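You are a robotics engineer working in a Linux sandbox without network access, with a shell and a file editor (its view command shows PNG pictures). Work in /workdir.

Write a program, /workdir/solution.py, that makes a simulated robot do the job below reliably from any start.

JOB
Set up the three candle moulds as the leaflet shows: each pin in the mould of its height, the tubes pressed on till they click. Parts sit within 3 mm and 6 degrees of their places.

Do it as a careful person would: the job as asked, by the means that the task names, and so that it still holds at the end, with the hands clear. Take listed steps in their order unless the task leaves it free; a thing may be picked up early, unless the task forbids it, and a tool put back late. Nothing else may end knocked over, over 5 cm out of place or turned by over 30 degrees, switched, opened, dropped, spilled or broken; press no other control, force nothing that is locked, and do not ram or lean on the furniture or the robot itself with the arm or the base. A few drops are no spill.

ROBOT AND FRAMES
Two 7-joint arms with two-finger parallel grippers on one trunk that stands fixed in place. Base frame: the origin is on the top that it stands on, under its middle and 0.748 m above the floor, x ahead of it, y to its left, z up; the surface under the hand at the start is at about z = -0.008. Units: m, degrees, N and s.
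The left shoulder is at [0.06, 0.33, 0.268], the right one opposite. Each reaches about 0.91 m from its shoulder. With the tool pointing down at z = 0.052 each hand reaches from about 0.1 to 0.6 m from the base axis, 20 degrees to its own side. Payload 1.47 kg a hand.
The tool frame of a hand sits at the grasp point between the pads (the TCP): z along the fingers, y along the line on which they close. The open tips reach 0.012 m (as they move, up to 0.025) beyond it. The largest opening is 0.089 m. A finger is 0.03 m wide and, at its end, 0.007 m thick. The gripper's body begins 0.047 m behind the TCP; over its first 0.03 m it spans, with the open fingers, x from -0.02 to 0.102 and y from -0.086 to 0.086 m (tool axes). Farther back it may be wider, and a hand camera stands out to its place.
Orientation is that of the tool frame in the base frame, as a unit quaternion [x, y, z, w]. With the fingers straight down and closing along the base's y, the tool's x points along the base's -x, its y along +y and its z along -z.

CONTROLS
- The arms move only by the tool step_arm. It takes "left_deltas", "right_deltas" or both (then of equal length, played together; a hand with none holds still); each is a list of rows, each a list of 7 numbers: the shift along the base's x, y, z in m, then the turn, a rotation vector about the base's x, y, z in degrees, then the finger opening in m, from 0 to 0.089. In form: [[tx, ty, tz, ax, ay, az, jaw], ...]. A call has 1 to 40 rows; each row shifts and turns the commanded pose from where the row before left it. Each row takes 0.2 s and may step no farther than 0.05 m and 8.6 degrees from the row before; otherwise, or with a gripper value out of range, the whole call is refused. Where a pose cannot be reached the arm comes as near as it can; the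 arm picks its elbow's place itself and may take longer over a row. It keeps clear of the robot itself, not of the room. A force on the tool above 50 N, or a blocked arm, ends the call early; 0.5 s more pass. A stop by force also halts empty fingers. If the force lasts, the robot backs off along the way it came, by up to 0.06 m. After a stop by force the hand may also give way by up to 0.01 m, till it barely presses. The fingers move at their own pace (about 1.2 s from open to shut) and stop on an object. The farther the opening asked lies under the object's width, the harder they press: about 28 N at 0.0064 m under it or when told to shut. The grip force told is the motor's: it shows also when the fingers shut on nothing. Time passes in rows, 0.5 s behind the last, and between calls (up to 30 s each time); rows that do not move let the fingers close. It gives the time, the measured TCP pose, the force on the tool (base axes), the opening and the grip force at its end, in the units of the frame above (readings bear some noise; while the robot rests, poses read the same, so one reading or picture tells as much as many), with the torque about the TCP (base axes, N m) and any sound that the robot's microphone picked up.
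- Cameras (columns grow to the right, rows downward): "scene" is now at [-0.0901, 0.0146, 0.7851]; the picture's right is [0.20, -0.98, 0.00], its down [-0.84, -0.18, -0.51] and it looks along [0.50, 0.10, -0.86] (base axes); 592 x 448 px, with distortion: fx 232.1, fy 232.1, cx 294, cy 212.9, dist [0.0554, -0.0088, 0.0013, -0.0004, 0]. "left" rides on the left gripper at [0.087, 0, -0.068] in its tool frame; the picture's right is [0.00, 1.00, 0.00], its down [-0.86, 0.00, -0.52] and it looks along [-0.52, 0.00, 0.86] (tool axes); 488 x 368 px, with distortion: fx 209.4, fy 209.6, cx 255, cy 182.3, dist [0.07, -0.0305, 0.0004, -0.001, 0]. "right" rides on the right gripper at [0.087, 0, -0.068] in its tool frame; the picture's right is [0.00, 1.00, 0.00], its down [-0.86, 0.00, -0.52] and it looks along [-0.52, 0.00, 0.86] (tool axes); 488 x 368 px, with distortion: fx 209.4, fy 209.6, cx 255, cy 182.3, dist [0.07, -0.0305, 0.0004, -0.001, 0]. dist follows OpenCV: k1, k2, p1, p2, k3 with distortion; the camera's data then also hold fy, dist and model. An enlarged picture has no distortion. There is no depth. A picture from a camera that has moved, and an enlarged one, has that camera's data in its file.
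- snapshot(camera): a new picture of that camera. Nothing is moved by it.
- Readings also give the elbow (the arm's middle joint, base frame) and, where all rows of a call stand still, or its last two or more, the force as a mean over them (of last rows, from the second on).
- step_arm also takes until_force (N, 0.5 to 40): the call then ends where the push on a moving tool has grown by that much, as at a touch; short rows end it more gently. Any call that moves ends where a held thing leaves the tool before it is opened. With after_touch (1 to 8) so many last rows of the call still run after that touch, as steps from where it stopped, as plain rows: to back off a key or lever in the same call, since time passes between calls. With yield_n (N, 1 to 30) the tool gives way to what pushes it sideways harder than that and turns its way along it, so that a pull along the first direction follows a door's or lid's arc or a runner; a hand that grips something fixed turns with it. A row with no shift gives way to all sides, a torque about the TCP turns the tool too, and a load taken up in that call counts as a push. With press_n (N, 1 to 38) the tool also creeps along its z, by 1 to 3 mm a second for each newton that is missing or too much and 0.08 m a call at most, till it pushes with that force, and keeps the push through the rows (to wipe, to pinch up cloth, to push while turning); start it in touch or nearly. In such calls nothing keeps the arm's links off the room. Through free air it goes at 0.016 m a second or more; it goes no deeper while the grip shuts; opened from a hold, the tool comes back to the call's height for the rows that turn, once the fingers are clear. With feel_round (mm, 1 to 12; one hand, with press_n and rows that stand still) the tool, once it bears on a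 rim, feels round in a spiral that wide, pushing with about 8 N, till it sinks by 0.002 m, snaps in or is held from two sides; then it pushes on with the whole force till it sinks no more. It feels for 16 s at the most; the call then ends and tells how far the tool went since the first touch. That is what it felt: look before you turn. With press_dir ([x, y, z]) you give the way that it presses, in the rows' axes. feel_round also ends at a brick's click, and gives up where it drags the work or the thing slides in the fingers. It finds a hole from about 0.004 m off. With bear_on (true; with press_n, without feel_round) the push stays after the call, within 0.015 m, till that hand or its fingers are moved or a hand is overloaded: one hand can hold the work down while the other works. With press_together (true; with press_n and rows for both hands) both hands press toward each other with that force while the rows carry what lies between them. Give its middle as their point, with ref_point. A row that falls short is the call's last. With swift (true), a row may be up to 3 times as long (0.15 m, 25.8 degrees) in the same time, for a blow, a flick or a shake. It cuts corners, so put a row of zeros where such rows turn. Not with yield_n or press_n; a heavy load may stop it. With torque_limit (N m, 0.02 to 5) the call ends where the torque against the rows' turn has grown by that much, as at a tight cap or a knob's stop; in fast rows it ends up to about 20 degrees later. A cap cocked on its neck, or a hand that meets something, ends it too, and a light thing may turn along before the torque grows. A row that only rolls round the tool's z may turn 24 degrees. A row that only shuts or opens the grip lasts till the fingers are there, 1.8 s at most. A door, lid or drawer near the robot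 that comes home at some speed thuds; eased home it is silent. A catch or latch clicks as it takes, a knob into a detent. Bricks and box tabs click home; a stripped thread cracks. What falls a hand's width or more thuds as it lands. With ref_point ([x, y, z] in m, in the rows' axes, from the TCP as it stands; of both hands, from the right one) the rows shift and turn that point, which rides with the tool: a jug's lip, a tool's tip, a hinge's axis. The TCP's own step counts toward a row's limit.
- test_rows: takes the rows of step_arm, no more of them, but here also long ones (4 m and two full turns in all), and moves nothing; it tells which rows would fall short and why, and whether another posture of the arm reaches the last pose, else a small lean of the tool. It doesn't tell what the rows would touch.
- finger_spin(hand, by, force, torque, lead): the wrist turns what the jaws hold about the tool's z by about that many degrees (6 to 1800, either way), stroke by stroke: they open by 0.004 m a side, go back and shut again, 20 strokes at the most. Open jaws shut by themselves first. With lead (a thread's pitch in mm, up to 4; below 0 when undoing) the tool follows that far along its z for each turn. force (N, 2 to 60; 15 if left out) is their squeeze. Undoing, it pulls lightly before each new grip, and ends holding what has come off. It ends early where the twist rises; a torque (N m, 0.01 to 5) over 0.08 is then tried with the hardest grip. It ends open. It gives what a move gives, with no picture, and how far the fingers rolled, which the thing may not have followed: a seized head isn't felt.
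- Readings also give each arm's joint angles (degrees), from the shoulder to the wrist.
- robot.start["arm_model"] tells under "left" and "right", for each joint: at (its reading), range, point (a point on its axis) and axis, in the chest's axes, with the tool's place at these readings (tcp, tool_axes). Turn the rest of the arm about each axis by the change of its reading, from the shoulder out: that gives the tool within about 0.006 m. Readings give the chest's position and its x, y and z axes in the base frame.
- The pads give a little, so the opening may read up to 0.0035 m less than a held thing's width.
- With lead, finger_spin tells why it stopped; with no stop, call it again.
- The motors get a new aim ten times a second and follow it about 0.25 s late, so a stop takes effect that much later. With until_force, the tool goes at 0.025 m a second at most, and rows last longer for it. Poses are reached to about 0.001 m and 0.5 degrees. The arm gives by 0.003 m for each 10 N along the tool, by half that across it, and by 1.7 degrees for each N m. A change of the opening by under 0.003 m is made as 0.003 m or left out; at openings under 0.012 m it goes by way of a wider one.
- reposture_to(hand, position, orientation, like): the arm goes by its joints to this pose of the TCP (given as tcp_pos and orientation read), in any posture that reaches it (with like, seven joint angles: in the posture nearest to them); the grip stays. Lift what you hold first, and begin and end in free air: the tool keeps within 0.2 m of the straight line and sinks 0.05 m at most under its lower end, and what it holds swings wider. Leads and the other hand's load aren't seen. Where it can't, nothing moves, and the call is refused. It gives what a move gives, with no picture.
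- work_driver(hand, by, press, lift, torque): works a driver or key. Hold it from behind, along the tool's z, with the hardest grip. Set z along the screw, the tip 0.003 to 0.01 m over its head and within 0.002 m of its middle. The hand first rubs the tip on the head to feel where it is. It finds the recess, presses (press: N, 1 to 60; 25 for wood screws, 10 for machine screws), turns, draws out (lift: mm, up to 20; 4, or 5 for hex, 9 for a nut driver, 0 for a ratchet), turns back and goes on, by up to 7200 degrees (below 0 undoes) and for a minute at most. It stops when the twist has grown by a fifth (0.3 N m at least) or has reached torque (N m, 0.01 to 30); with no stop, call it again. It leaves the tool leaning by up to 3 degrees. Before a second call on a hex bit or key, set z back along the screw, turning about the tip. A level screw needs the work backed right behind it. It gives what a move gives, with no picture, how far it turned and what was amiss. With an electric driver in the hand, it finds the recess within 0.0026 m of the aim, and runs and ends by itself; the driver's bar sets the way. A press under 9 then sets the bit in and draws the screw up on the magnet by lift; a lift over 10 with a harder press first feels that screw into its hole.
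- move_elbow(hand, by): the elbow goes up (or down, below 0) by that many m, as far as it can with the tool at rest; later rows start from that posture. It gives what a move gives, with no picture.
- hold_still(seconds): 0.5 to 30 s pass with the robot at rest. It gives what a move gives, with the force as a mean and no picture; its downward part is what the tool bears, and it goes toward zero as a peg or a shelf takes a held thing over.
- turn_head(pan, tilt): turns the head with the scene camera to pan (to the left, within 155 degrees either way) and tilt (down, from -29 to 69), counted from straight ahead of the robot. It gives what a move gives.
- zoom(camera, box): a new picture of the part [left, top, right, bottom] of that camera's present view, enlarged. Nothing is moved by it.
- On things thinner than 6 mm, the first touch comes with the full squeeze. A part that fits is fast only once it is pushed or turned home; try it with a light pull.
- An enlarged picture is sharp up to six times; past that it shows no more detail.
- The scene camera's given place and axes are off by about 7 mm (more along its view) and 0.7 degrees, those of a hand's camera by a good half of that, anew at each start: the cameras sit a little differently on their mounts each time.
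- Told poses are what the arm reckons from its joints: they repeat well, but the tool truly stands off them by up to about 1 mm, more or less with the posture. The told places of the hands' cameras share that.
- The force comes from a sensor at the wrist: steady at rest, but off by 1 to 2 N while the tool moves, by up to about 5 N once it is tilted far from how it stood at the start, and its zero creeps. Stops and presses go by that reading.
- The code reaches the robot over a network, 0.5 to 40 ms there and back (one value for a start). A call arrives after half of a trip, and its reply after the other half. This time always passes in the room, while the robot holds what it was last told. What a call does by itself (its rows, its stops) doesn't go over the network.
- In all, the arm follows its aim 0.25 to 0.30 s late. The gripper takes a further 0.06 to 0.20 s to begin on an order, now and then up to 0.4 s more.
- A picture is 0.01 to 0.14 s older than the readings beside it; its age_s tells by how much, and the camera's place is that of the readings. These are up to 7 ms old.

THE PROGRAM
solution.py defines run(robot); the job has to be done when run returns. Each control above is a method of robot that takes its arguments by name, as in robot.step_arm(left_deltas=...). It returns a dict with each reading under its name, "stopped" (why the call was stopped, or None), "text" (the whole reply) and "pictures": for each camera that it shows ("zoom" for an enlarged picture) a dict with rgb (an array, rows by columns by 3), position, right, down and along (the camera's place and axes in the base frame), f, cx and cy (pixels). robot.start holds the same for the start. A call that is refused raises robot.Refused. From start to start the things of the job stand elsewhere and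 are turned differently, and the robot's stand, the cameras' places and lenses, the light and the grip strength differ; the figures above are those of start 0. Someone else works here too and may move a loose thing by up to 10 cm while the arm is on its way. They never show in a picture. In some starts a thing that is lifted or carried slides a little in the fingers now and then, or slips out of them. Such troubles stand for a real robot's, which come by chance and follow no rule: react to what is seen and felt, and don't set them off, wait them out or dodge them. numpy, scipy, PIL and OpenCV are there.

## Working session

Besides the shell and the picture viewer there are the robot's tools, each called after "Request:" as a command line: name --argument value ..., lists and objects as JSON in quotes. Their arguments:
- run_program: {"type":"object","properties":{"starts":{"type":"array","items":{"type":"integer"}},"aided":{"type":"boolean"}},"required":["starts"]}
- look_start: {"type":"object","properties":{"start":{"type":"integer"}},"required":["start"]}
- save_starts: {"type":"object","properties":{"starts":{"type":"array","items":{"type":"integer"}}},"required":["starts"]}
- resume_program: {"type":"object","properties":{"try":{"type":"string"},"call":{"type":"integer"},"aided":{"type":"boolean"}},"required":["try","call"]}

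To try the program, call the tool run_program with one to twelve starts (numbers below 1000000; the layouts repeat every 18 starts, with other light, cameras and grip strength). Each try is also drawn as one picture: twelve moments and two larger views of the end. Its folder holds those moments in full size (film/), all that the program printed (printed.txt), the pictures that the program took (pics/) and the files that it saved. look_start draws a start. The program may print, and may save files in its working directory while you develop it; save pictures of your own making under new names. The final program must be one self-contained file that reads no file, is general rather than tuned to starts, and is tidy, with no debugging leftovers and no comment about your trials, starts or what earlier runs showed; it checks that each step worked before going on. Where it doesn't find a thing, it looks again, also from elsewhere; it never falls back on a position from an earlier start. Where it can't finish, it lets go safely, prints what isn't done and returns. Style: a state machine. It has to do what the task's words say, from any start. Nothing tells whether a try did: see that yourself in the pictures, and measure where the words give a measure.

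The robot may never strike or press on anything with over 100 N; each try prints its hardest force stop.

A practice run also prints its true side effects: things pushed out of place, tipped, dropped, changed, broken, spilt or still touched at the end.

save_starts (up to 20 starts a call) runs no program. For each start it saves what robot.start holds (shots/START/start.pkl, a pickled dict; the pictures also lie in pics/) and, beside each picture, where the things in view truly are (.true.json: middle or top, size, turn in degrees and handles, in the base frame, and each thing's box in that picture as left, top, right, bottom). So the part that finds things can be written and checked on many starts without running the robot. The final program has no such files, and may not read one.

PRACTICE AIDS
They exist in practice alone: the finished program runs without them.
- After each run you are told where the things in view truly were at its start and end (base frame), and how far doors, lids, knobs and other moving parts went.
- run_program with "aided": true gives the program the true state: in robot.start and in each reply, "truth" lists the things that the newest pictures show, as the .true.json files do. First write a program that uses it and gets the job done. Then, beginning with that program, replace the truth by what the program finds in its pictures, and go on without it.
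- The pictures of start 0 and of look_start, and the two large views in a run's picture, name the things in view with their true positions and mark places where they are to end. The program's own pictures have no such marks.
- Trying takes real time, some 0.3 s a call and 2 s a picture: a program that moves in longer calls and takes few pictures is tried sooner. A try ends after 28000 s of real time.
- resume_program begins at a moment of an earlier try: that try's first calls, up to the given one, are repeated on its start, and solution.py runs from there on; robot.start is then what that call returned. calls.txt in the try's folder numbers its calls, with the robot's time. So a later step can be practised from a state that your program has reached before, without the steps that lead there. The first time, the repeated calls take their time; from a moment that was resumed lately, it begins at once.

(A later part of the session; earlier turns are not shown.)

```bash
cd /workdir && cat src/e_bench.py
```

```text
# -------------------------------------------------------------------- bench

SEEN = 0.25
REGION = 0.2
LEAFLET_HEIGHT = 0.28
TRAY_RIM = 13 * MM


def gaps(boxes, pose, points):
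    """The least distance from the points to each of a tool's boxes; below zero inside."""
    local = (points - pose.tcp) @ pose.axes
    beyond = np.maximum(boxes[:, None, 0] - local, local - boxes[:, None, 1])
    return (np.linalg.norm(np.maximum(beyond, 0), axis=2) + np.minimum(beyond.max(2), 0)).min(1)


def apart(first, second):
    """The level distance between the middles of two things."""
    return length(flat(first.middle - second.middle))


def righted(part):
    """The part with its upper end as its top if both ends are alike, and plumb if it nearly is."""
    if part.kind in ("pin", "tube") and part.axis[2] < 0:
        part = part.reversed()
    plumb = UP * np.sign(part.axis[2])
    if angle(part.axis, plumb) < 6:
        return part.moved(0, swing(part.axis, plumb), part.foot if part.kind == "pin" else None)
    return part


class Bench:
    """What is known of the things on the table."""

    def __init__(self, arms):
        self.plate, self.stands, self.parts, self.mounted = None, [], {}, set()
        self.table = 0.0
        self.back = 0.35
        posts = [(flat(arm.shoulder), 0.07) for arm in arms] + [([0.03, 0, 0], 0.045)]
        self.posts = np.vstack([circle(radius, z, 24) + foot for foot, radius in posts for z in steps(0, 0.2, 0.02)])

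    def things(self, *but):
        return [thing for thing in [*self.parts.values(), *self.stands] if thing not in but]

    def loose(self):
        return [part for key, part in self.parts.items() if key not in self.mounted]

    def obstacles(self, *but):
        return np.vstack([self.posts] + [thing.hull for thing in self.things(*but)])

    def place(self, kind, size):
        """A part where the leaflet shows it."""
        height = {"ring": 0, "plug": 0.5, "pin": 7.5, "tube": 8, "cap": TUBE_LENGTH[size] - 1}[kind] * MM
        plate = self.plate
        return Thing(kind, size, plate.to_world(plate.shape.seats[size] + UP * height), plate.axes, plate.scale)

    def base(self, kind, size):
        """What a part goes on."""
        return self.place("ring", size) if kind == "plug" else self.parts["tube" if kind == "cap" else "plug", size]

    def holders(self):
        """The things that a pin may stand in."""
        return [thing for thing in self.things() if thing.kind in ("stand", "plug") and thing.axis[2] > 0.9]

    def holder(self, part):
        if part.kind == "pin" and not part.lies:
            return next((holder for holder in self.holders() if apart(holder, part) < 0.01), None)
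        return None

    def free_holders(self):
        taken = [self.holder(part) for part in self.parts.values()]
        return [holder for holder in self.holders() if holder not in taken]

    def update(self, old, new):
        """Notes where a thing has been seen; a pin that stands in it goes with it."""
        for key, part in self.parts.items():
            if part is old:
                self.parts[key] = new
            elif part.kind == "pin" and old.kind in ("stand", "plug") and apart(part, old) < 0.01:
                self.parts[key] = part.moved(flat(new.middle - part.foot))
        self.stands = [new if stand is old else stand for stand in self.stands]

    def move_plate(self, plate):
        """Notes where the plate has been seen; what is mounted on it goes with it."""
        for key in self.mounted:
            self.parts[key] = self.parts[key].moved(plate.foot - self.plate.foot, plate.axes @ self.plate.axes.T,
                                                    self.plate.foot)
        self.plate = plate
        self.table = plate.foot[2] - PLATE_THICKNESS * MM * plate.scale

    def sight(self, thing, views, reach=12 * MM, hiding=()):
        """The thing as the views show it near its last place, or None."""
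        spins = range(-20, 21, 10) if thing.lies else range(-60, 61, 20) if thing.kind == "cap" else [0]
        guesses = [thing.moved(0, turn(UP, spin)) for spin in spins]
        tilt = 3 if thing.kind in KINDS else FIXED
        best = search(guesses, level_shifts(reach, 3 * MM), views, 3 * MM, freedom((9, 9, 1), (tilt, tilt, 20)),
                      [*self.things(thing), *hiding], tries=2)[0]
        return best if best.score > SEEN else None

    def follow(self, part, views, reach):
        """Looks for a loose part near its last place, and tells whether it is there."""
        anchor = self.holder(part) or part
        seen = self.sight(anchor, views, reach)
        if seen:
            self.update(anchor, seen)
        return seen is not None

    def identify(self, centre, views, keys):
        """Looks for these parts in the region round the centre."""
        plate, others = self.plate, self.things()
        spots = [*tiles(flat(centre) + UP * (self.table + 2 * MM), REGION),
                 *(spot for spot in plate.to_world(grid(steps(-0.12, 0.12, TILE), [0], [2 * MM]))
                   if length(flat(spot - centre)) < REGION)]
        found = [part for key in keys if key[0] != "pin" for part in sweep(*key, plate.scale, spots, views, others)]
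        if any(kind == "pin" for kind, _ in keys):
            for stand in sweep("stand", 0, plate.scale, spots, views):
                if stand.score > 0.6 * SEEN and all(apart(stand, other) > 0.02 for other in self.stands):
                    self.stands.append(stand)
            for holder in self.free_holders():
                floor = holder.to_world(UP * (7 * MM if holder.kind == "plug" else 0))
                found += standing_pins(floor, plate.scale, views, self.things())
        for part in sorted(found, key=lambda part: -part.score):
            doubles = [other for other in self.parts.values()
                       if other.kind == part.kind and apart(part, other) < max(0.8 * (part.radius + other.radius), 0.01)]
            if part.score > SEEN and part.key in keys and part.key not in self.parts and not doubles:
                self.parts[part.key] = part

    def room_behind(self, boxes, pose):
        """How far the boxes keep from the leaflet and from what else lies behind the work."""
        x, _, z = (pose.tcp + np.vstack([corners(box) for box in boxes]) @ pose.axes.T - UP * self.table).T
        return np.maximum(self.back + 0.7 * z - x, z - LEAFLET_HEIGHT).min()

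    def is_clear(self, boxes, poses):
        """Whether the boxes pass well clear of everything in all the poses."""
        obstacles, ends = self.obstacles(), np.vstack([corners(box) for box in boxes])
        return all(pose.tcp[2] + (ends @ pose.axes[2]).min() > self.table + 0.035 and self.room_behind(boxes, pose) > 0
                   and gaps(boxes, pose, obstacles).min() > 0.016 for pose in poses)

    def awkwardness(self, hand, pose, jaw, obstacles):
        """A cost that grows as the hand comes close to things, and a little with its turn."""
        boxes = np.vstack([finger_boxes(jaw), BODY_BOXES])
        crowding = np.exp(-np.maximum(gaps(boxes, pose, obstacles), -0.02) / (5 * MM))
        return (crowding[:-len(BODY_BOXES)].sum() + 4 * crowding[-len(BODY_BOXES):].sum()
                + 0.5 * np.exp(-self.room_behind(boxes, pose) / 0.015)
                + length(turn_between(hand.pose.axes, pose.axes)) / 3000)


# ------------------------------------------------------------------- grasps

class Grasp(NamedTuple):
    pose: Pose
    width: float
    opening: float


def end_grasp(part, axes, spare=16 * MM):
    """The grasp with these tool axes on the end of the part that faces the tool."""
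    by_top = axes[:, 2] @ part.axis < 0
    width = 2 * part.scale * part.shape.solids[1, 1] if part.kind == "plug" and by_top else 2 * part.radius
    depth = 20 * MM if part.kind in ("pin", "tube") else 10.5 * MM * part.scale
    tips = part.top - part.axis * depth if by_top else part.foot + part.axis * depth
    return Grasp(Pose(tips, axes).backed(finger_reach(width)), width, width + spare)


def side_grasp(part, inset, table, spare):
    """The grasp from above on a lying part, near its foot, which leaves its top to the other hand."""
    width, point = 2 * part.radius, part.foot + part.axis * inset
    tips = point - UP * np.clip(point[2] - table - TRAY_RIM, 4 * MM, 8 * MM)
    return Grasp(Pose(tips, pointing_down(heading(-part.axis))).backed(finger_reach(width)), width, width + spare)


def grasps(part, table):
    """The ways of taking a part from above."""
    part = righted(part)
    spares = np.array([20] if part.kind == "pin" else [16, 11, 6]) * MM
    if not part.lies:
        return [end_grasp(part, pointing_down(yaw), spare) for yaw in range(0, 360, 15) for spare in spares]
    ends = [part, part.reversed()] if part.kind in ("pin", "tube") else [part]
    insets = steps(max(part.height - 42 * MM, 5 * MM), 5 * MM, 12 * MM)
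    return [side_grasp(end, inset, table, spare) for end in ends for inset in insets for spare in spares]


def difference(first, second):
    """How far two poses are apart, in mm and degrees taken together."""
    return length(first.tcp - second.tcp) / MM + length(turn_between(first.axes, second.axes))


def placing(held, place, axes):
    """The pose, turned as little as may be from the axes, that brings a held part to the place."""
    axes = swing(axes @ held.axis, place.axis) @ axes
    if held.kind == "cap":
        axes = turn(UP, wrap(heading(place.axes[:, 0]) - heading(axes @ held.axes[:, 0]), 180)) @ axes
    return Pose(place.foot - axes @ held.foot, axes)


def sight_load(hand, view):
    """Corrects, from a view, how the part sits between the hand's fingers."""
    load, (tcp, axes) = hand.load, hand.pose
    pads = tcp + axes[:, 2] * 0.014
    firmness = freedom((2, 0.5, 1.5), (1, 3, 15) if abs(hand.held.axis[2]) > 0.75 else (15, 3, 1), axes=axes)
    near = fit(load, [view], firmness, 2.5 * MM, pivot=pads)
    if load.kind != "pin":
        guesses = [load.moved(0, turn(axes[:, 1], tilt), pads) for tilt in range(-24, 25, 8)]
        shifts = grid(steps(-12, 12, 3), [0], steps(-6, 15, 3)) * MM @ axes.T
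        slid = search(guesses, shifts, [view], 3 * MM, freedom((9, 0.5, 9), (1, 9, 15), axes=axes), tries=2)[0]
        near = slid if slid.score > 1.2 * near.score else near
    if near.score > SEEN:
        hand.held = hand.pose.to_tool(near)
```

```bash
cd /workdir && sed -n 1,330p src/f_job.py
```

```text
# ---------------------------------------------------------------------- job

SETBACKS_ALLOWED = 6
KEYS = list(itertools.product(KINDS, range(3)))


class State(enum.Enum):
    SURVEY = enum.auto()
    CHOOSE = enum.auto()
    FIND = enum.auto()
    PICK = enum.auto()
    HAND_OVER = enum.auto()
    MOUNT = enum.auto()
    PRESS = enum.auto()
    VERIFY = enum.auto()
    LET_GO = enum.auto()
    FINAL_CHECK = enum.auto()
    WITHDRAW = enum.auto()
    DONE = enum.auto()


class Job:
    """The state machine. Each state is a method of the same name, which returns the next state."""

    def __init__(self, robot):
        self.hands = self.left, self.right = Hand(robot, "left"), Hand(robot, "right")
        self.bench = Bench([hand.arm for hand in self.hands])
        self.hand, self.key = self.left, None
        self.surveyed, self.checked = False, set()
        self.last_seen, self.failed_grasps = {}, []
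        self.setbacks = dict.fromkeys([None, *KEYS], 0)

    def run(self):
        state = State.SURVEY
        while state is not State.DONE:
            try:
                state = getattr(self, state.name.lower())()
            except Trouble as trouble:
                print(f"Setback in {state.name}: {trouble}.")
                self.setbacks[self.key] += 1
                if isinstance(trouble, Dropped):
                    self.last_seen[trouble.part.key] = trouble.part.middle
                state = {State.LET_GO: State.CHOOSE, State.WITHDRAW: State.DONE}.get(state, State.LET_GO)
        undone = [f"{SIZES[size]} {kind}" for kind, size in KEYS if (kind, size) not in self.bench.mounted]
        print(f"Not done: {', '.join(undone)}." if undone else "All three moulds are set up.")

    # Moving about

    def other(self, hand):
        return self.right if hand is self.left else self.left

    def nearer(self, point):
        return min(self.hands, key=lambda hand: abs(length(flat(point - hand.arm.shoulder)) - 0.38))

    def park(self, hand):
        if not hand.parked:
            spot = flat(hand.arm.shoulder) + [0.21, 0.21 * hand.outward, 0.3]
            self.cross(hand, Pose(spot, pointing_down(90 * hand.outward)))
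            hand.parked = True

    def travel(self, hand, goal, *later):
        """Takes the hand to the goal, with the other one out of its way."""
        self.park(self.other(hand))
        self.cross(hand, goal, *later)

    def cross(self, hand, goal, *later):
        """Goes up, across at the lowest clear height, and down, in a posture that also reaches the later poses."""
        hand.parked = False
        arm, start = hand.arm, hand.pose
        if difference(start, goal.shifted(UP * (start.tcp - goal.tcp))) < 15:
            hand.move(start.no_lower(goal.tcp[2]), goal.no_lower(start.tcp[2]), goal)
            return
        for posture in arm.postures(goal, *later):
            for height in np.arange(min(start.tcp[2], goal.tcp[2]), 0.42, 0.025):
                first, last = hand.pose.no_lower(height), goal.no_lower(height)
                ends = arm.settle(first, hand.joints, np.zeros(7)), arm.solve(last, posture)
                if ends[0] is None or ends[1] is None:
                    break
                if not self.bench.is_clear(hand.boxes(), (arm.forward(joints)[0] for joints in np.linspace(*ends, 28))):
                    continue
                if difference(first, hand.pose) > 2:
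                    hand.move(first)
                if hand.swing_to(last, ends[1]):
                    if difference(last, goal) > 1:
                        hand.move(goal)
                    return
        raise OutOfReach(f"the {hand.side} hand has no clear way to {goal.tcp.round(2)}")

    def easiest(self, hand, poses, jaw, rise=0.0):
        """The least awkward of the poses that the hand reaches, also from that much higher."""
        obstacles = self.bench.obstacles()
        for pose in sorted(poses, key=lambda pose: self.bench.awkwardness(hand, pose, jaw, obstacles)):
            if hand.arm.reaches(pose, pose.shifted(UP * rise)):
                return pose
        raise OutOfReach(f"the {hand.side} hand does not reach {poses[0].tcp.round(2)}")

    # Looking about

    def overviews(self, hand, centre):
        """Views of a region from high up on three sides, each taken when it is asked for."""
        for side in (-100, 0, 100):
            try:
                self.travel(hand, hand.viewpoint(flat(centre), hand.arm.azimuth(centre) - side * hand.outward))
            except OutOfReach:
                continue
            yield hand.look(flat(centre), 2.3 * REGION)

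    def close_views(self, hand, thing, height):
        """Two views of a thing from different sides, with the tool that far over it."""
        views, yaw = [], heading(hand.pose.axes[:, 0])
        for turns in (range(0, 360, 30), (70, -70, 110, -110)):
            poses = [Pose(thing.top + UP * height, pointing_down(yaw + by)) for by in turns]
            self.travel(hand, self.easiest(hand, poses, hand.width))
            views.append(hand.look(thing.middle, 0.07 + 0.7 * thing.height))
            yaw = heading(hand.pose.axes[:, 0])
        return views

    def locate_plate(self, hand):
        bench = self.bench
        known = [bench.plate.foot] if bench.plate else []
        level = bench.table + PLATE_THICKNESS * MM * bench.plate.scale if known else bench.table
        for centre in [*known, *grid([0.3], [0.1, -0.2, 0.4], [level])]:
            for view in self.overviews(hand, centre):
                plate = find_plate([view], centre, bench.plate.scale if known else None)
                if plate:
                    bench.move_plate(plate.moved(UP * (level - plate.foot[2])))
                    return view
        raise Trouble("the plate is not to be seen")

    def calibrate(self, hand):
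        """Measures the plate, and how the hand's camera sits on its mount, by views from all round and a touch."""
        bench = self.bench
        views = [self.locate_plate(hand)]
        plate = bench.plate
        bench.back = plate.foot[0] + 0.13
        azimuth = hand.arm.azimuth(plate.foot)

        def view_from(yaw, aside, height):
            spot = plate.foot + attitude(azimuth) @ [0, aside, height]
            self.travel(hand, Pose(spot, pointing_down(azimuth + yaw)))
            return hand.look(plate.foot, 0.1 + 0.7 * height)

        hand.set_jaw(0.0)
        views += [view_from(*place) for place in ((-130, 0.05, 0.2), (0, 0, 0.16), (130, -0.05, 0.2))]
        plate = fit(plate, views, freedom((20, 20, 5), (FIXED, FIXED, 5), 0.05), 15 * MM, mount_error=hand.mount_error)
        between_rings = plate.to_world(plate.shape.seats[:2].mean(0)) + UP * finger_reach(0)
        poses = [Pose(between_rings, pointing_down(heading(plate.axes[:, 0]) + by)) for by in (90, -90)]
        touch = self.easiest(hand, poses, 0.0, 0.04)
        self.travel(hand, touch.backed(0.04), touch.backed(-0.01))
        if not hand.feel(touch.backed(-0.025)):
            raise Trouble("the plate is not to be felt")
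        plate = plate.moved(UP * (hand.pose.tcp[2] - between_rings[2]))
        hand.move(hand.pose.backed(0.04))
        hand.set_jaw(FULL_OPENING)
        views += [view_from(yaw, 0, 0.07) for yaw in (110, 0, -110)]
        hand.move(hand.pose.backed(0.12))
        plate = fit(plate, views, freedom((20, 20, FIXED), (FIXED, FIXED, 5), 0.05), 8 * MM, mount_error=hand.mount_error)
        if plate.score < 2 * SEEN:
            hand.mount_error[:] = 0
            raise Trouble("the views of the plate disagree")
        bench.move_plate(plate)

    def search_region(self, hand, centre, kinds):
        """Checks the loose parts round the centre, and looks there for the missing ones of these kinds."""
        bench = self.bench
        hand.set_jaw(FULL_OPENING)
        views = list(self.overviews(hand, centre))
        if len(views) < 2:
            return
        keys = [key for key in KEYS if key[0] in kinds and key not in bench.parts]
        for part in bench.loose():
            if length(flat(part.middle - centre)) < REGION and not bench.follow(part, views, 0.03):
                self.forget(part.key)
                keys.append(part.key)
        bench.identify(centre, views, keys)

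    def forget(self, key):
        self.last_seen[key] = self.bench.parts.pop(key).middle
        self.bench.mounted.discard(key)

    def tray(self, hand):
        """The middle of the region beside the plate on the hand's side."""
        return np.array([0.33, self.bench.plate.foot[1] + 0.3 * hand.outward, 0])

    # States

    def survey(self):
        for hand in self.hands:
            hand.move(hand.pose.no_lower(0.33).shifted([-0.02, 0, 0]))
        for hand, kinds in ((self.right, ("tube", "cap")), (self.left, ("plug", "pin"))):
            self.calibrate(hand)
            self.search_region(hand, self.tray(hand), kinds)
        self.bench.back = max([self.bench.back] + [part.middle[0] + 0.02 for part in self.bench.loose()])
        self.surveyed = True
        return State.CHOOSE

    def choose(self):
        """Takes the leaflet's steps in their order, and within a step the part that lies most free."""
        bench = self.bench
        if not self.surveyed:
            return State.SURVEY if self.setbacks[None] < 3 else State.WITHDRAW
        undone = [key for key in KEYS if key not in bench.mounted]
        given_up = {size for kind, size in undone if self.setbacks[kind, size] >= SETBACKS_ALLOWED}
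        undone = [key for key in undone if key[1] not in given_up]
        if not undone:
            return State.FINAL_CHECK
        step = [key for key in undone if key[0] == undone[0][0]]
        missing = [key for key in step if key not in bench.parts]
        if missing:
            self.key = missing[0]
            return State.FIND
        self.key = min(step, key=lambda key: self.best_grasp(bench.parts[key])[0] + self.setbacks[key] + 0.2 * key[1])
        return State.PICK

    def find(self):
        """Looks round the part's last place, then over the whole table."""
        plate = self.bench.plate
        centres = [self.last_seen[self.key]] if self.key in self.last_seen else []
        centres += [plate.foot, *map(self.tray, self.hands), *grid([0.12, 0.5], plate.foot[1] + np.array([-0.2, 0.15]), [0])]
        for centre in centres:
            self.search_region(self.nearer(centre), centre, [self.key[0]])
            if self.key in self.bench.parts:
                return State.CHOOSE
        self.setbacks[self.key] += 2
        raise Trouble(f"the {self.bench.place(*self.key)} is not to be seen")

    def best_grasp(self, part):
        """The cost, the hand and the grasp of the easiest way to take a part."""
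        bench, obstacles = self.bench, self.bench.obstacles()
        seat = bench.place(*part.key).top
        options = []
        for hand in self.hands:
            mounting = hand if righted(part).axis[2] > 0.75 else self.other(hand)
            distance = length(flat(part.middle - hand.arm.shoulder))
            extra = distance + 5 * (length(flat(seat - mounting.arm.shoulder)) > 0.69)
            for grasp in grasps(part, bench.table) if distance < 0.72 else []:
                tried = sum(3 * np.exp(-difference(grasp.pose, pose.turned(by)) / 25)
                            for pose in self.failed_grasps for by in (0, 180))
                options.append((bench.awkwardness(hand, grasp.pose, grasp.opening, obstacles) + extra + tried, hand, grasp))
        for cost, hand, grasp in sorted(options, key=lambda option: option[0]):
            if hand.arm.reaches(grasp.pose, grasp.pose.backed(0.11)):
                return cost, hand, grasp
        return np.inf, None, None

    def approach(self):
        """Brings a hand over the part till two looks agree on where it lies. Gives the grasp, or None if it is gone."""
        bench = self.bench
        for height in (0.11, 0.045, 0.045, 0.045, 0.045):
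            part = bench.parts[self.key]
            _, hand, grasp = self.best_grasp(part)
            if hand is None:
                raise OutOfReach(f"no hand reaches the {part}")
            self.hand = hand
            self.travel(hand, grasp.pose.backed(height), grasp.pose)
            hand.set_jaw(max(grasp.opening, 0.06))
            views = [hand.look((bench.holder(part) or part).middle, 0.06 + 1.3 * height)]
            if not bench.follow(part, views, 0.03):
                return None
            for other in bench.loose():
                if other.key != self.key and views[0].shows((bench.holder(other) or other).hull).mean() > 0.7:
                    bench.follow(other, views, 0.03)
            again = min(grasps(bench.parts[self.key], bench.table),
                        key=lambda other: difference(other.pose, grasp.pose) + abs(other.opening - grasp.opening))
            if height < 0.1 and difference(again.pose, grasp.pose) < 5:
                return again
        raise Trouble(f"the {part} does not lie still")

    def pick(self):
        grasp = self.approach()
        if grasp is None:
            self.forget(self.key)
            raise Trouble(f"the {self.bench.place(*self.key)} is not where it was")
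        hand, part = self.hand, righted(self.bench.parts[self.key])
        hand.set_jaw(grasp.opening)
        if hand.feel(grasp.pose.no_lower(hand.pose.tcp[2]), grasp.pose):
            hand.move(hand.pose.backed(max(finger_reach(grasp.width) - finger_reach(grasp.opening), 0) + 0.3 * MM))
        if hand.pose.tcp[2] > grasp.pose.tcp[2] + 6 * MM or not hand.take(part, grasp.width):
            self.failed_grasps.append(grasp.pose)
            hand.set_jaw(grasp.opening)
            hand.move(grasp.pose.backed(0.06))
            raise Trouble(f"the fingers did not get round the {part}")
        self.forget(self.key)
        hand.move(hand.pose.backed(0.03), pace=0.01)
        return State.MOUNT if hand.load.axis[2] > 0.75 else State.HAND_OVER

    def meeting(self, giver, taker):
        """The giver's pose and the taker's grasp for passing the part on, as low as there is room."""
        bench = self.bench
        axes = pointing_down(90 * giver.outward, -angle(UP, -giver.held.axis) / 2)
        for height, y, side in grid(steps(0.15, 0.3, 0.03), [bench.plate.foot[1] - 0.16, 0], [1, -1]):
            pose = Pose(np.array([0.33, y, bench.table + height]), axes)
            part = pose.to_world(giver.held)
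            across = unit(np.cross(-part.axis, [side, 0, 0]))
            grasp = end_grasp(part, np.c_[np.cross(across, -part.axis), across, -part.axis])
            ways = (giver, [pose, pose.backed(0.09)]), (taker, [grasp.pose, grasp.pose.backed(0.11)])
            if all(bench.is_clear(hand.boxes(), poses) and hand.arm.reaches(*poses) for hand, poses in ways):
                return pose, grasp
        raise OutOfReach("the hands cannot meet")

    def hand_over(self):
        """Passes a part that is held by its side or its foot to the other hand, which takes it by its top."""
        giver, taker = self.hand, self.other(self.hand)
        sight_load(giver, giver.look(giver.load.middle, 0.11))
        taker.set_jaw(2 * giver.held.radius + 20 * MM)
        pose, grasp = self.meeting(giver, taker)
        self.travel(giver, pose, pose.backed(0.09))
        self.cross(taker, grasp.pose.backed(0.11), grasp.pose)
        try:
            for distance in (0.07, 0.035):
                taker.move(grasp.pose.backed(distance))
                giver.rest()
                sight_load(giver, taker.look(giver.load.middle, 0.11))
                grasp = end_grasp(giver.load, swing(grasp.pose.axes[:, 2], -giver.load.axis) @ grasp.pose.axes)
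            if taker.feel(grasp.pose.backed(0.03), grasp.pose) or not taker.take(giver.load, grasp.width):
                taker.set_jaw(grasp.opening)
                raise Trouble(f"the {taker.side} hand did not get hold of the {giver.held}")
        except Trouble:
            taker.move(grasp.pose.backed(0.11))
            raise
        self.hand = taker
        giver.release()
        giver.move(pose.backed(0.09))
        taker.rest()
        return State.MOUNT

    def sight_base(self, hand, base):
        """Looks at the held part and at what it goes on. Gives the latter, or None."""
        view = hand.look((hand.load.middle + base.top) / 2, 0.09 + 0.5 * length(hand.load.top - base.top))
```

```bash
cd /workdir && sed -n '331,$p' src/f_job.py; cat dev/wrap.py
```

```text
        sight_load(hand, view)
        seen = self.bench.sight(base, [view], hiding=[hand.load])
        if seen:
            self.bench.update(base, seen)
        return seen

    def insert(self, hand, base, place):
        """Lowers the held part on the base till it sits at the height of the place, and lets go.

        Tells whether the base was there.
        """
        bench, kind = self.bench, place.kind
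        pin = bench.parts["pin", place.size] if kind in ("tube", "cap") else None
        rise = (pin or base).top[2] - place.foot[2] + 0.03
        entry = (pin if kind == "cap" else base).top[2] - place.foot[2] + 7 * MM
        if kind == "cap":
            tip = pin.moved(UP * 0.4 * pin.height)
            pin = standing_pins(pin.foot, pin.scale, self.close_views(hand, tip, 0.05), [base])[pin.size]
        poses = [placing(hand.held, place, pointing_down(yaw)) for yaw in range(0, 360, 15)]
        goal = self.easiest(hand, poses, hand.width + 16 * MM, rise)
        self.travel(hand, goal.shifted(UP * rise), goal)
        for hop in np.array([0, 0, 0, 2, -2, 4, -4]) * MM:
            base = self.sight_base(hand, base)
            if base is None:
                hand.move(hand.pose.no_lower(goal.tcp[2] + rise))
                return False
            place = place.moved(flat(base.top - place.foot))
            goal = placing(hand.held, place, goal.axes).shifted(hop * flat(goal.axes[:, 0]))
            hover = goal.shifted(UP * entry)
            if hand.pose.tcp[2] > hover.tcp[2] + 0.015:
                if hand.feel(hover.no_lower(hand.pose.tcp[2]), hover, pace=0.005):
                    raise Trouble(f"something is in the way of the {place}")
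                continue
            way = [hover, goal.shifted(-5 * MM * UP)]
            if kind == "cap":
                over_pin = goal.shifted(flat(pin.top - base.top) * 0.7)
                way[:1] = over_pin.shifted(UP * entry), over_pin.shifted(UP * 13 * MM), goal.shifted(UP * 10 * MM)
            unloaded = hand.force
            hand.feel(*way, pace=0.0025)
            seated = hand.push(6.0, unloaded, hand.pose.tcp[2] - way[-1].tcp[2]).to_world(hand.held)
            if seated.foot[2] - place.foot[2] < (3 * MM if kind in ("plug", "cap") else 6 * MM):
                bench.parts[place.key] = seated
                hand.release()
                hand.move(hand.pose.backed(0.045), pace=0.015)
                return True
            hand.move(hand.pose.no_lower(hover.tcp[2]), pace=0.01)
        raise Trouble(f"the {place} does not go home")

    def mount(self):
        bench, hand = self.bench, self.hand
        hand.clicks = 0
        if not self.insert(hand, bench.base(*self.key), bench.place(*self.key)):
            self.locate_plate(hand)
            base = bench.base(*self.key)
            if not self.insert(hand, base, bench.place(*self.key)):
                self.doubt(base)
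                raise Trouble(f"the {base} is not in its place")
        return State.PRESS if self.key[0] == "tube" else State.VERIFY

    def doubt(self, part):
        """Gives up the belief that a part, and what comes after it, is in its place."""
        for kind in KINDS[KINDS.index(part.kind):] if part.kind in KINDS else ():
            if (kind, part.size) in self.bench.mounted:
                self.forget((kind, part.size))

    def press(self):
        """Presses on the tube's rim with the fingertips till it clicks."""
        hand, tube = self.hand, self.bench.parts[self.key]
        jaw = 2 * tube.radius - 9 * MM
        rim = Pose(tube.top, pointing_down(heading(hand.pose.axes[:, 0]))).backed(finger_reach(jaw))
        for _ in range(2):
            if not hand.clicks:
                hand.set_jaw(jaw)
                unloaded = hand.force
                hand.feel(rim.no_lower(hand.pose.tcp[2]), rim.backed(-8 * MM))
                hand.push(41.0, unloaded, 8 * MM)
                hand.move(rim.backed(0.02))
        if not hand.clicks:
            raise Trouble(f"the {tube} has not clicked")
        return State.VERIFY

    def verify(self):
        """Looks at the part from two sides to see that it sits as the leaflet shows."""
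        bench, hand = self.bench, self.hand
        part, place = bench.parts[self.key], bench.place(*self.key)
        hand.set_jaw(0.07)
        views = self.close_views(hand, part, 0.05)
        if part.kind == "pin":
            seen = max(standing_pins(flat(part.foot) + UP * place.foot[2], part.scale, views, bench.things(part)),
                       key=lambda pin: pin.score)
        else:
            seen = bench.sight(part, views)
        if seen is None or seen.score < SEEN or seen.size != part.size:
            self.forget(self.key)
            raise Trouble(f"the {part} is not in its place")
        bench.update(part, seen)
        spin = wrap(heading(seen.axes[:, 0]) - heading(place.axes[:, 0]), 180) if part.kind == "cap" else 0
        if abs(seen.foot[2] - place.foot[2]) > 3 * MM or angle(seen.axis, UP) > 5 or abs(spin) > 4:
            bench.mounted.discard(self.key)
            raise Trouble(f"the {part} does not sit right")
        bench.mounted.add(self.key)
        return State.CHOOSE

    def let_go(self):
        """Sets down what a hand still holds."""
        for hand in self.hands:
            if hand.held:
                self.set_down(hand)
        return State.CHOOSE

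    def set_down(self, hand):
        bench, part = self.bench, hand.held
        stands = [holder for holder in bench.free_holders() if holder.kind == "stand"]
        try:
            if part.kind == "pin" and not part.lies and stands:
                if self.insert(hand, stands[0], Thing("pin", part.size, stands[0].foot, np.eye(3), part.scale)):
                    return
            spot = self.last_seen[part.key]
            poses = [Pose(flat(spot - pointing_down(yaw) @ part.middle) + UP * (bench.table + part.hull[:, 2].max()),
                          pointing_down(yaw)) for yaw in range(0, 360, 30)]
            pose = self.easiest(hand, poses, hand.width + 16 * MM, 0.05)
            self.travel(hand, pose.backed(0.05), pose)
        finally:
            while hand.held and not hand.feel(hand.pose.shifted(-0.1 * UP)):
                pass
            if hand.held:
                bench.parts[part.key] = hand.load
                hand.release()
                hand.move(hand.pose.backed(0.05))

    def final_check(self):
        """Looks once more at the top part of each mould."""
        for size in set(range(3)) - self.checked:
            self.checked.add(size)
            built = [(kind, size) for kind in KINDS if (kind, size) in self.bench.mounted]
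            if built and built[-1] != self.key:
                self.key = built[-1]
                return State.VERIFY
        return State.WITHDRAW

    def withdraw(self):
        for hand in self.hands:
            self.park(hand)
        return State.DONE


def run(robot):
    Job(robot).run()


# ======================= development wrapper (never part of the final program)
import pickle as _pk, traceback as _tb, time as _time
np.set_printoptions(precision=1, suppress=True, linewidth=200)
_NAME={'plug':'%s mould plug','tube':'%s mould tube','cap':'%s centring cap','pin':'%s wick pin'}
def _name(k,i): return _NAME[k]%(('short','medium','long') if k=='pin' else SIZES)[i] if k in _NAME else 'mould plate' if k=='plate' else ''
_FAULTS=globals().get('FAULTS')
class _Rec:
    def __init__(s,robot):
        s.r=robot;s.start=robot.start;s.Refused=robot.Refused;s.f=open('log.txt','w');s.calls=[];s.T={};s.t=0;s.n=0;s.job=None;s.state='';s.note(robot.start)
    def log(s,*a): print(*a,file=s.f,flush=True)
    def note(s,r):
        t=r.get('truth')
        if t: s.T.update({x['name']:dict(x,n=s.n) for x in (t['things'] if isinstance(t,dict) else t)})
    def pack(s,r):
        r=dict(r);r['pictures']={c:dict(p,rgb=cv2.imencode('.png',p['rgb'])[1]) for c,p in r.get('pictures',{}).items()};return r
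    def err(s,t):
        if t is None: return 'None'
        x=s.T.get(_name(*t.key));o=f'{t} {t.middle/MM} tilt {angle(t.axis,UP):.1f} sc {t.score:.2f}'
        if x and x['n']>=s.n-1:
            o+=f" err {(t.middle-x['centre'])/MM} ttilt {x['tilt']}"
            if t.kind=='cap': o+=f" spinerr {wrap(heading(t.axes[:,0])-x['yaw'],180):.1f}"
        return o
    def __getattr__(s,m):
        def call(**k):
            s.n+=1
            if _FAULTS: _FAULTS(s,m,k)
            try: r=getattr(s.r,m)(**k)
            except s.Refused as e:
                s.calls.append((m,k,str(e)));s.log(f'  #{s.n} REFUSED',m,np.round(k.get('position',0),3).tolist(),np.round(k.get('like',0)),e);raise
            s.calls.append((m,k,s.pack(r) if m=='zoom' else {a:b for a,b in r.items() if a!='pictures'}));s.note(r);s.t=r.get('time_s',s.t)
            h=k.get('hand') or k.get('camera') or ('left' if 'left_deltas' in k else 'right' if 'right_deltas' in k else s.job.hand.side)
            known=('tcp_pos','orientation','wrist_force','moment','grip_width','gripper_force','joint angles','elbow','chest','head pan','pictures','text','truth','time_s','stopped','joints allow','mean force','stops so')
            x={a:b for a,b in r.items() if not any(q in a for q in known)} or ''
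            if m=='zoom': s.log(f'  #{s.n} zoom',h[0],x)
            else: s.log(f"  #{s.n} {s.t}",h[0],m[:4]+'?'*('until_force' in k),np.array(r[h+'_tcp_pos'])/MM,'yaw %.0f'%heading(Rotation.from_quat(r[h+'_orientation']).as_matrix()[:,0]),np.round(r[h+'_joint angles']).astype(int) if m[0]=='r' else '','F',r[h+'_wrist_force'],'w %.1f/%.0f'%(r[h+'_grip_width']/MM,r[h+'_gripper_force']),(r['stopped'] or '')[11:75],x)
            return r
        return call
def run(robot):
    R=_Rec(robot)
    def hook(owner,name,after=None,before=None):
        f=owner[name] if isinstance(owner,dict) else getattr(owner,name)
        f=getattr(f,'orig',f)
        def g(*a,**k):
            if before: before(*a,**k)
            r=f(*a,**k)
            if after: after(r,*a,**k)
            return r
        g.orig=f
        if isinstance(owner,dict): owner[name]=g
        else: setattr(owner,name,g)
    def enter(j,n): R.state=n;n!='CHOOSE' and R.log('==',n,j.key,'t',R.t,'cpu %.0f'%_time.process_time())
    for st in State:
        if st is not State.DONE: hook(Job,st.name.lower(),before=lambda j,n=st.name:enter(j,n))
    hook(Bench,'sight',lambda r,b,t,*a,**k:R.log('    sight',R.err(r) if r else f'{t} NOT SEEN','moved',(r.middle-t.middle)/MM if r else ''))
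    hook(globals(),'sight_load',lambda r,h,v:R.log('    load',R.err(h.load),'in tool',h.held.foot/MM,np.degrees(h.held.axis[:2])))
    hook(globals(),'standing_pins',lambda r,*a:R.log('    pins',[round(p.score,2) for p in r],R.err(max(r,key=lambda p:p.score))))
    hook(Bench,'identify',lambda r,b,c,v,keys:[R.log('    found',k,R.err(b.parts.get(k))) for k in keys])
    hook(Bench,'move_plate',lambda r,b,p:R.log('    plate',R.err(p),'yaw %.1f scale %.3f table %.1f'%(heading(p.axes[:,0]),p.scale,b.table/MM),[(x['size'][0]/.28,x['foot_top_z'],x['yaw']) for n,x in R.T.items() if n=='mould plate']))
    hook(Job,'calibrate',lambda r,j,h:R.log('    mount error',h.mount_error[:3]/MM,np.degrees(h.mount_error[3:])))
    hook(Job,'best_grasp',lambda r,j,p:R.state=='PICK' and r[1] and R.log('    grasp cost %.2f spare %.0f'%(r[0],(r[2].opening-r[2].width)/MM)))
    hook(Hand,'push',lambda r,h,*a:h.held and R.log('    seated %.1f high'%((r.to_world(h.held).foot[2]-R.job.bench.place(*h.held.key).foot[2])/MM)))
    globals()['print']=lambda *a,**k:(__import__('builtins').print(*a,**k) if k else (__import__('builtins').print(f'[{R.n}]',*a),R.log('PRINT',*a)))
    try:
        R.job=Job(R);R.job.run()
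        if R.T:
            R.note(robot.snapshot(camera='scene'));p=R.T['mould plate'];s=p['size'][0]/.28;A=attitude(p['yaw']);out=[]
            for k,i in KEYS:
                x=R.T.get(_name(k,i))
                if x: out.append(f"{k}{i}{((np.array(x['centre'])-p['centre'])@A/MM-[(i-1)*92*s,0,0])[:2].round().astype(int)}z{(x['foot_top_z'][0]-p['foot_top_z'][0])/MM-s*(10+dict(plug=0,pin=7,tube=7,cap=TUBE_LENGTH[i]-1)[k]):.0f}t{x['tilt']}"+(f"y{wrap(x['yaw']-p['yaw'],180):.0f}" if k=='cap' else ''))
            R.log('END',*out)
    except Exception:
        R.log(_tb.format_exc());print('CRASH',_tb.format_exc()[-600:])
    finally:
        _pk.dump(dict(start=R.pack(robot.start),calls=R.calls),open('rec.pkl','wb'))
```

```bash
cd /workdir && grep -n "==\|PRINT" runs/015_start54/log.txt | cut -c1-140; grep -n "50 N\|force on" runs/015_start54/log.txt | cut -c1-200
```

```text
1:== SURVEY None t 0 cpu 0
79:== PICK ('plug', 0) t 117.3 cpu 27
98:== MOUNT ('plug', 0) t 137.0 cpu 28
116:== VERIFY ('plug', 0) t 149.8 cpu 28
123:== PICK ('plug', 1) t 154.5 cpu 29
138:== MOUNT ('plug', 1) t 167.5 cpu 29
155:== VERIFY ('plug', 1) t 179.0 cpu 30
162:== PICK ('plug', 2) t 185.5 cpu 30
180:== MOUNT ('plug', 2) t 203.1 cpu 31
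198:== VERIFY ('plug', 2) t 215.9 cpu 31
205:== PICK ('pin', 0) t 220.6 cpu 32
220:== MOUNT ('pin', 0) t 233.2 cpu 32
241:== VERIFY ('pin', 0) t 249.3 cpu 33
250:== PICK ('pin', 1) t 260.1 cpu 33
267:== MOUNT ('pin', 1) t 276.4 cpu 34
268:PRINT Setback in MOUNT: the left hand has no clear way to [0.3 0.2 0.1].
269:== LET_GO ('pin', 1) t 276.4 cpu 34
286:== PICK ('pin', 2) t 289.9 cpu 35
302:== MOUNT ('pin', 2) t 304.9 cpu 36
336:== VERIFY ('pin', 2) t 325.2 cpu 37
343:== PICK ('pin', 1) t 332.0 cpu 37
357:== MOUNT ('pin', 1) t 344.4 cpu 38
385:== VERIFY ('pin', 1) t 364.4 cpu 38
392:== PICK ('tube', 0) t 369.5 cpu 39
407:== HAND_OVER ('tube', 0) t 388.4 cpu 40
411:PRINT Setback in HAND_OVER: the hands cannot meet.
412:== LET_GO ('tube', 0) t 390.1 cpu 40
417:== PICK ('tube', 1) t 397.5 cpu 41
433:== MOUNT ('tube', 1) t 416.3 cpu 42
456:PRINT Setback in MOUNT: the medium plug is not in its place.
457:== LET_GO ('tube', 1) t 436.8 cpu 43
462:== FIND ('plug', 1) t 447.8 cpu 43
472:== PICK ('plug', 1) t 460.4 cpu 46
488:PRINT Setback in PICK: the medium plug slipped out of the left hand.
489:== LET_GO ('plug', 1) t 478.5 cpu 47
490:== FIND ('plug', 1) t 478.5 cpu 47
500:== PICK ('plug', 1) t 490.3 cpu 51
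513:PRINT Setback in PICK: the fingers did not get round the medium plug.
514:== LET_GO ('plug', 1) t 503.8 cpu 52
515:== PICK ('plug', 1) t 503.8 cpu 52
527:PRINT Setback in PICK: the fingers did not get round the medium plug.
528:== LET_GO ('plug', 1) t 513.9 cpu 53
529:== PICK ('plug', 1) t 513.9 cpu 53
553:PRINT Setback in PICK: the fingers did not get round the medium plug.
554:== LET_GO ('plug', 1) t 532.5 cpu 56
555:== PICK ('plug', 1) t 532.5 cpu 56
567:PRINT Setback in PICK: the fingers did not get round the medium plug.
568:== LET_GO ('plug', 1) t 541.8 cpu 57
569:== PICK ('plug', 1) t 541.8 cpu 58
581:PRINT Setback in PICK: the fingers did not get round the medium plug.
582:== LET_GO ('plug', 1) t 551.8 cpu 59
583:== PICK ('tube', 2) t 551.8 cpu 59
599:== HAND_OVER ('tube', 2) t 567.7 cpu 60
619:== MOUNT ('tube', 2) t 590.4 cpu 60
642:PRINT Setback in MOUNT: the large plug is not in its place.
643:== LET_GO ('tube', 2) t 611.4 cpu 62
648:== FIND ('plug', 2) t 619.7 cpu 62
658:== PICK ('plug', 2) t 627.9 cpu 65
674:PRINT Setback in PICK: the fingers did not get round the large plug.
675:== LET_GO ('plug', 2) t 644.8 cpu 66
676:== PICK ('plug', 2) t 644.8 cpu 67
691:PRINT Setback in PICK: the fingers did not get round the large plug.
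692:== LET_GO ('plug', 2) t 658.8 cpu 68
693:== PICK ('plug', 2) t 658.8 cpu 68
707:PRINT Setback in PICK: the fingers did not get round the large plug.
708:== LET_GO ('plug', 2) t 670.7 cpu 69
709:== PICK ('plug', 2) t 670.7 cpu 70
724:PRINT Setback in PICK: the fingers did not get round the large plug.
725:== LET_GO ('plug', 2) t 683.5 cpu 71
726:== PICK ('plug', 2) t 683.5 cpu 72
741:PRINT Setback in PICK: the fingers did not get round the large plug.
742:== LET_GO ('plug', 2) t 695.6 cpu 73
743:== PICK ('plug', 2) t 695.6 cpu 73
759:PRINT Setback in PICK: the fingers did not get round the large plug.
760:== LET_GO ('plug', 2) t 707.8 cpu 75
761:== PICK ('tube', 0) t 707.8 cpu 75
776:== HAND_OVER ('tube', 0) t 727.5 cpu 75
780:PRINT Setback in HAND_OVER: the hands cannot meet.
781:== LET_GO ('tube', 0) t 728.9 cpu 76
798:== PICK ('tube', 0) t 743.2 cpu 77
812:== HAND_OVER ('tube', 0) t 754.8 cpu 77
815:PRINT Setback in HAND_OVER: the hands cannot meet.
816:== LET_GO ('tube', 0) t 754.8 cpu 77
821:== PICK ('tube', 0) t 762.3 cpu 77
835:== HAND_OVER ('tube', 0) t 773.7 cpu 78
838:PRINT Setback in HAND_OVER: the hands cannot meet.
839:== LET_GO ('tube', 0) t 773.7 cpu 78
844:== PICK ('tube', 0) t 781.1 cpu 78
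858:== HAND_OVER ('tube', 0) t 792.3 cpu 79
861:PRINT Setback in HAND_OVER: the hands cannot meet.
862:== LET_GO ('tube', 0) t 792.3 cpu 79
867:== PICK ('tube', 0) t 799.8 cpu 79
881:== HAND_OVER ('tube', 0) t 811.4 cpu 80
884:PRINT Setback in HAND_OVER: the hands cannot meet.
885:== LET_GO ('tube', 0) t 811.4 cpu 80
890:== FINAL_CHECK ('tube', 0) t 819.1 cpu 80
891:== VERIFY ('pin', 0) t 819.1 cpu 80
900:== FINAL_CHECK ('pin', 0) t 831.2 cpu 81
901:== WITHDRAW ('pin', 0) t 831.2 cpu 81
903:PRINT Not done: medium plug, large plug, medium pin, large pin, small tube, medium tube, large tube, small cap, medium cap, large cap.
16:  #14 33.0 r step? [385.2 148.4  25.2] yaw -99  F [0.1, -0.2, 0.4] w 0.0/20 row 15 (right hand): the force on the tool changed by as much as 
52:  #41 96.3 l step? [384.6 149.   25.7] yaw 81  F [0.0, 0.1, 0.6] w 0.0/23 row 14 (left hand): the force on the tool changed by as much as  
109:  #72 144.6 l step? [428.3 141.4  39.3] yaw -180  F [1.5, -0.7, -2.0] w 26.0/18 row 8 (left hand): the force on the tool changed by as much as w 
149:  #98 174.7 l step? [339.4 154.2  40.4] yaw -135  F [0.2, 0.1, -0.1] w 30.7/16 row 7 (left hand): the force on the tool changed by as much as w 
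191:  #125 210.9 l step? [251.1 171.2  38.6] yaw 120  F [0.3, -0.8, -0.6] w 37.2/17 row 8 (left hand): the force on the tool changed by as much as w 
230:  #150 240.4 l step? [428.1 140.8  89.1] yaw 75  F [-0.3, -0.1, -0.2] w 3.5/26 row 8 (left hand): the force on the tool changed by as much as w 
280:  #183 285.7 l step? [284.7 351.3  77.7] yaw 120  F [0.0, 0.2, 0.1] w 3.5/25 row 12 (left hand): the force on the tool changed by as much as  
329:  #219 319.9 l step? [251.8 171.1 107. ] yaw -150  F [0.2, 0.2, -0.3] w 3.5/26 row 12 (left hand): the force on the tool changed by as much as  
367:  #244 350.7 l step? [339.2 154.6 105.8] yaw -75  F [0.2, 0.0, -0.2] w 4.0/25 row 7 (left hand): the force on the tool changed by as much as w 
378:  #252 359.1 l step? [340.  155.   96.9] yaw -75  F [0.5, -0.6, -0.3] w 3.5/25 row 11 (left hand): the force on the tool changed by as much as  
414:  #276 395.3 r step? [ 432.7 -326.8   28.4] yaw 180  F [-0.3, -0.4, 0.5] w 32.8/27 row 15 (right hand): the force on the tool changed by as much as 
459:  #304 445.6 r step? [422.2 -97.1  62.5] yaw 180  F [-0.4, -0.5, 0.6] w 38.7/27 row 14 (right hand): the force on the tool changed by as much as 
483:  #321 473.0 l step? [341.5 155.4  41. ] yaw -135  F [-0.3, 0.3, 0.5] w 50.0/0 row 13 (left hand): the force on the tool changed by as much as  
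486:  #324 476.4 l step [341.  154.9  48.2] yaw -135  F [0.4, -0.6, 1.7] w 24.5/0 row 3 (left hand): the force on the tool passed its limit at 50  
510:  #339 502.1 l step? [342.1 152.7  41.1] yaw -60  F [0.0, 0.1, 0.9] w 60.7/0 row 12 (left hand): the force on the tool changed by as much as  
524:  #346 512.1 l step? [340.3 153.1  41.1] yaw -135  F [0.1, 0.1, 1.1] w 60.7/0 row 12 (left hand): the force on the tool changed by as much as  
550:  #361 530.8 l step? [340.4 152.4  41.1] yaw -120  F [-0.4, 0.1, 0.3] w 60.7/0 row 12 (left hand): the force on the tool changed by as much as  
564:  #368 540.0 l step? [342.2 153.4  41.1] yaw -75  F [-0.1, -0.1, 1.0] w 60.7/0 row 11 (left hand): the force on the tool changed by as much as  
578:  #375 550.0 l step? [346.3 156.   41.1] yaw 0  F [0.1, 0.0, 0.8] w 60.7/0 row 12 (left hand): the force on the tool changed by as much as  
645:  #417 617.4 l step? [ 411.7 -217.1   77.9] yaw 60  F [-0.2, 0.5, 0.2] w 44.5/27 row 14 (left hand): the force on the tool changed by as much as  
671:  #433 643.1 l step? [250.3 170.   55.2] yaw 150  F [0.1, 0.2, 0.1] w 56.8/0 row 10 (left hand): the force on the tool changed by as much as  
688:  #442 657.0 l step? [251.9 170.   55.3] yaw 75  F [0.0, 0.2, 0.4] w 56.8/0 row 10 (left hand): the force on the tool changed by as much as  
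704:  #451 669.0 l step? [251.9 169.9  55.2] yaw 15  F [0.2, 0.3, 0.6] w 56.8/0 row 10 (left hand): the force on the tool changed by as much as  
721:  #460 681.7 l step? [250.7 170.1  55.3] yaw -75  F [0.0, 0.3, 0.4] w 56.8/0 row 10 (left hand): the force on the tool changed by as much as  
738:  #469 693.9 l step? [252.6 169.2  55.2] yaw -135  F [0.1, 0.3, 0.6] w 56.8/0 row 10 (left hand): the force on the tool changed by as much as  
756:  #478 706.1 l step? [250.7 170.1  55.3] yaw 165  F [0.2, 0.4, 0.2] w 56.8/0 row 10 (left hand): the force on the tool changed by as much as  
795:  #506 741.1 r step? [ 435.7 -339.3   28.7] yaw -150  F [-0.6, -0.4, 0.0] w 32.5/28 row 15 (right hand): the force on the tool changed by as much as 
818:  #520 760.2 r step? [ 432.8 -341.8   28.6] yaw -150  F [-0.4, 0.0, 0.5] w 32.5/28 row 15 (right hand): the force on the tool changed by as much as 
841:  #534 779.0 r step? [ 433.2 -341.3   28.3] yaw -150  F [-0.4, -0.3, 0.3] w 32.5/28 row 15 (right hand): the force on the tool changed by as much as 
864:  #548 797.7 r step? [ 433.7 -341.5   28.2] yaw -150  F [-0.3, -0.1, 0.2] w 32.5/28 row 15 (right hand): the force on the tool changed by as much as 
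887:  #562 816.8 r step? [ 432.2 -341.8   27.5] yaw -150  F [-0.5, -0.1, 0.2] w 32.5/28 row 15 (right hand): the force on the tool changed by as much as 
```

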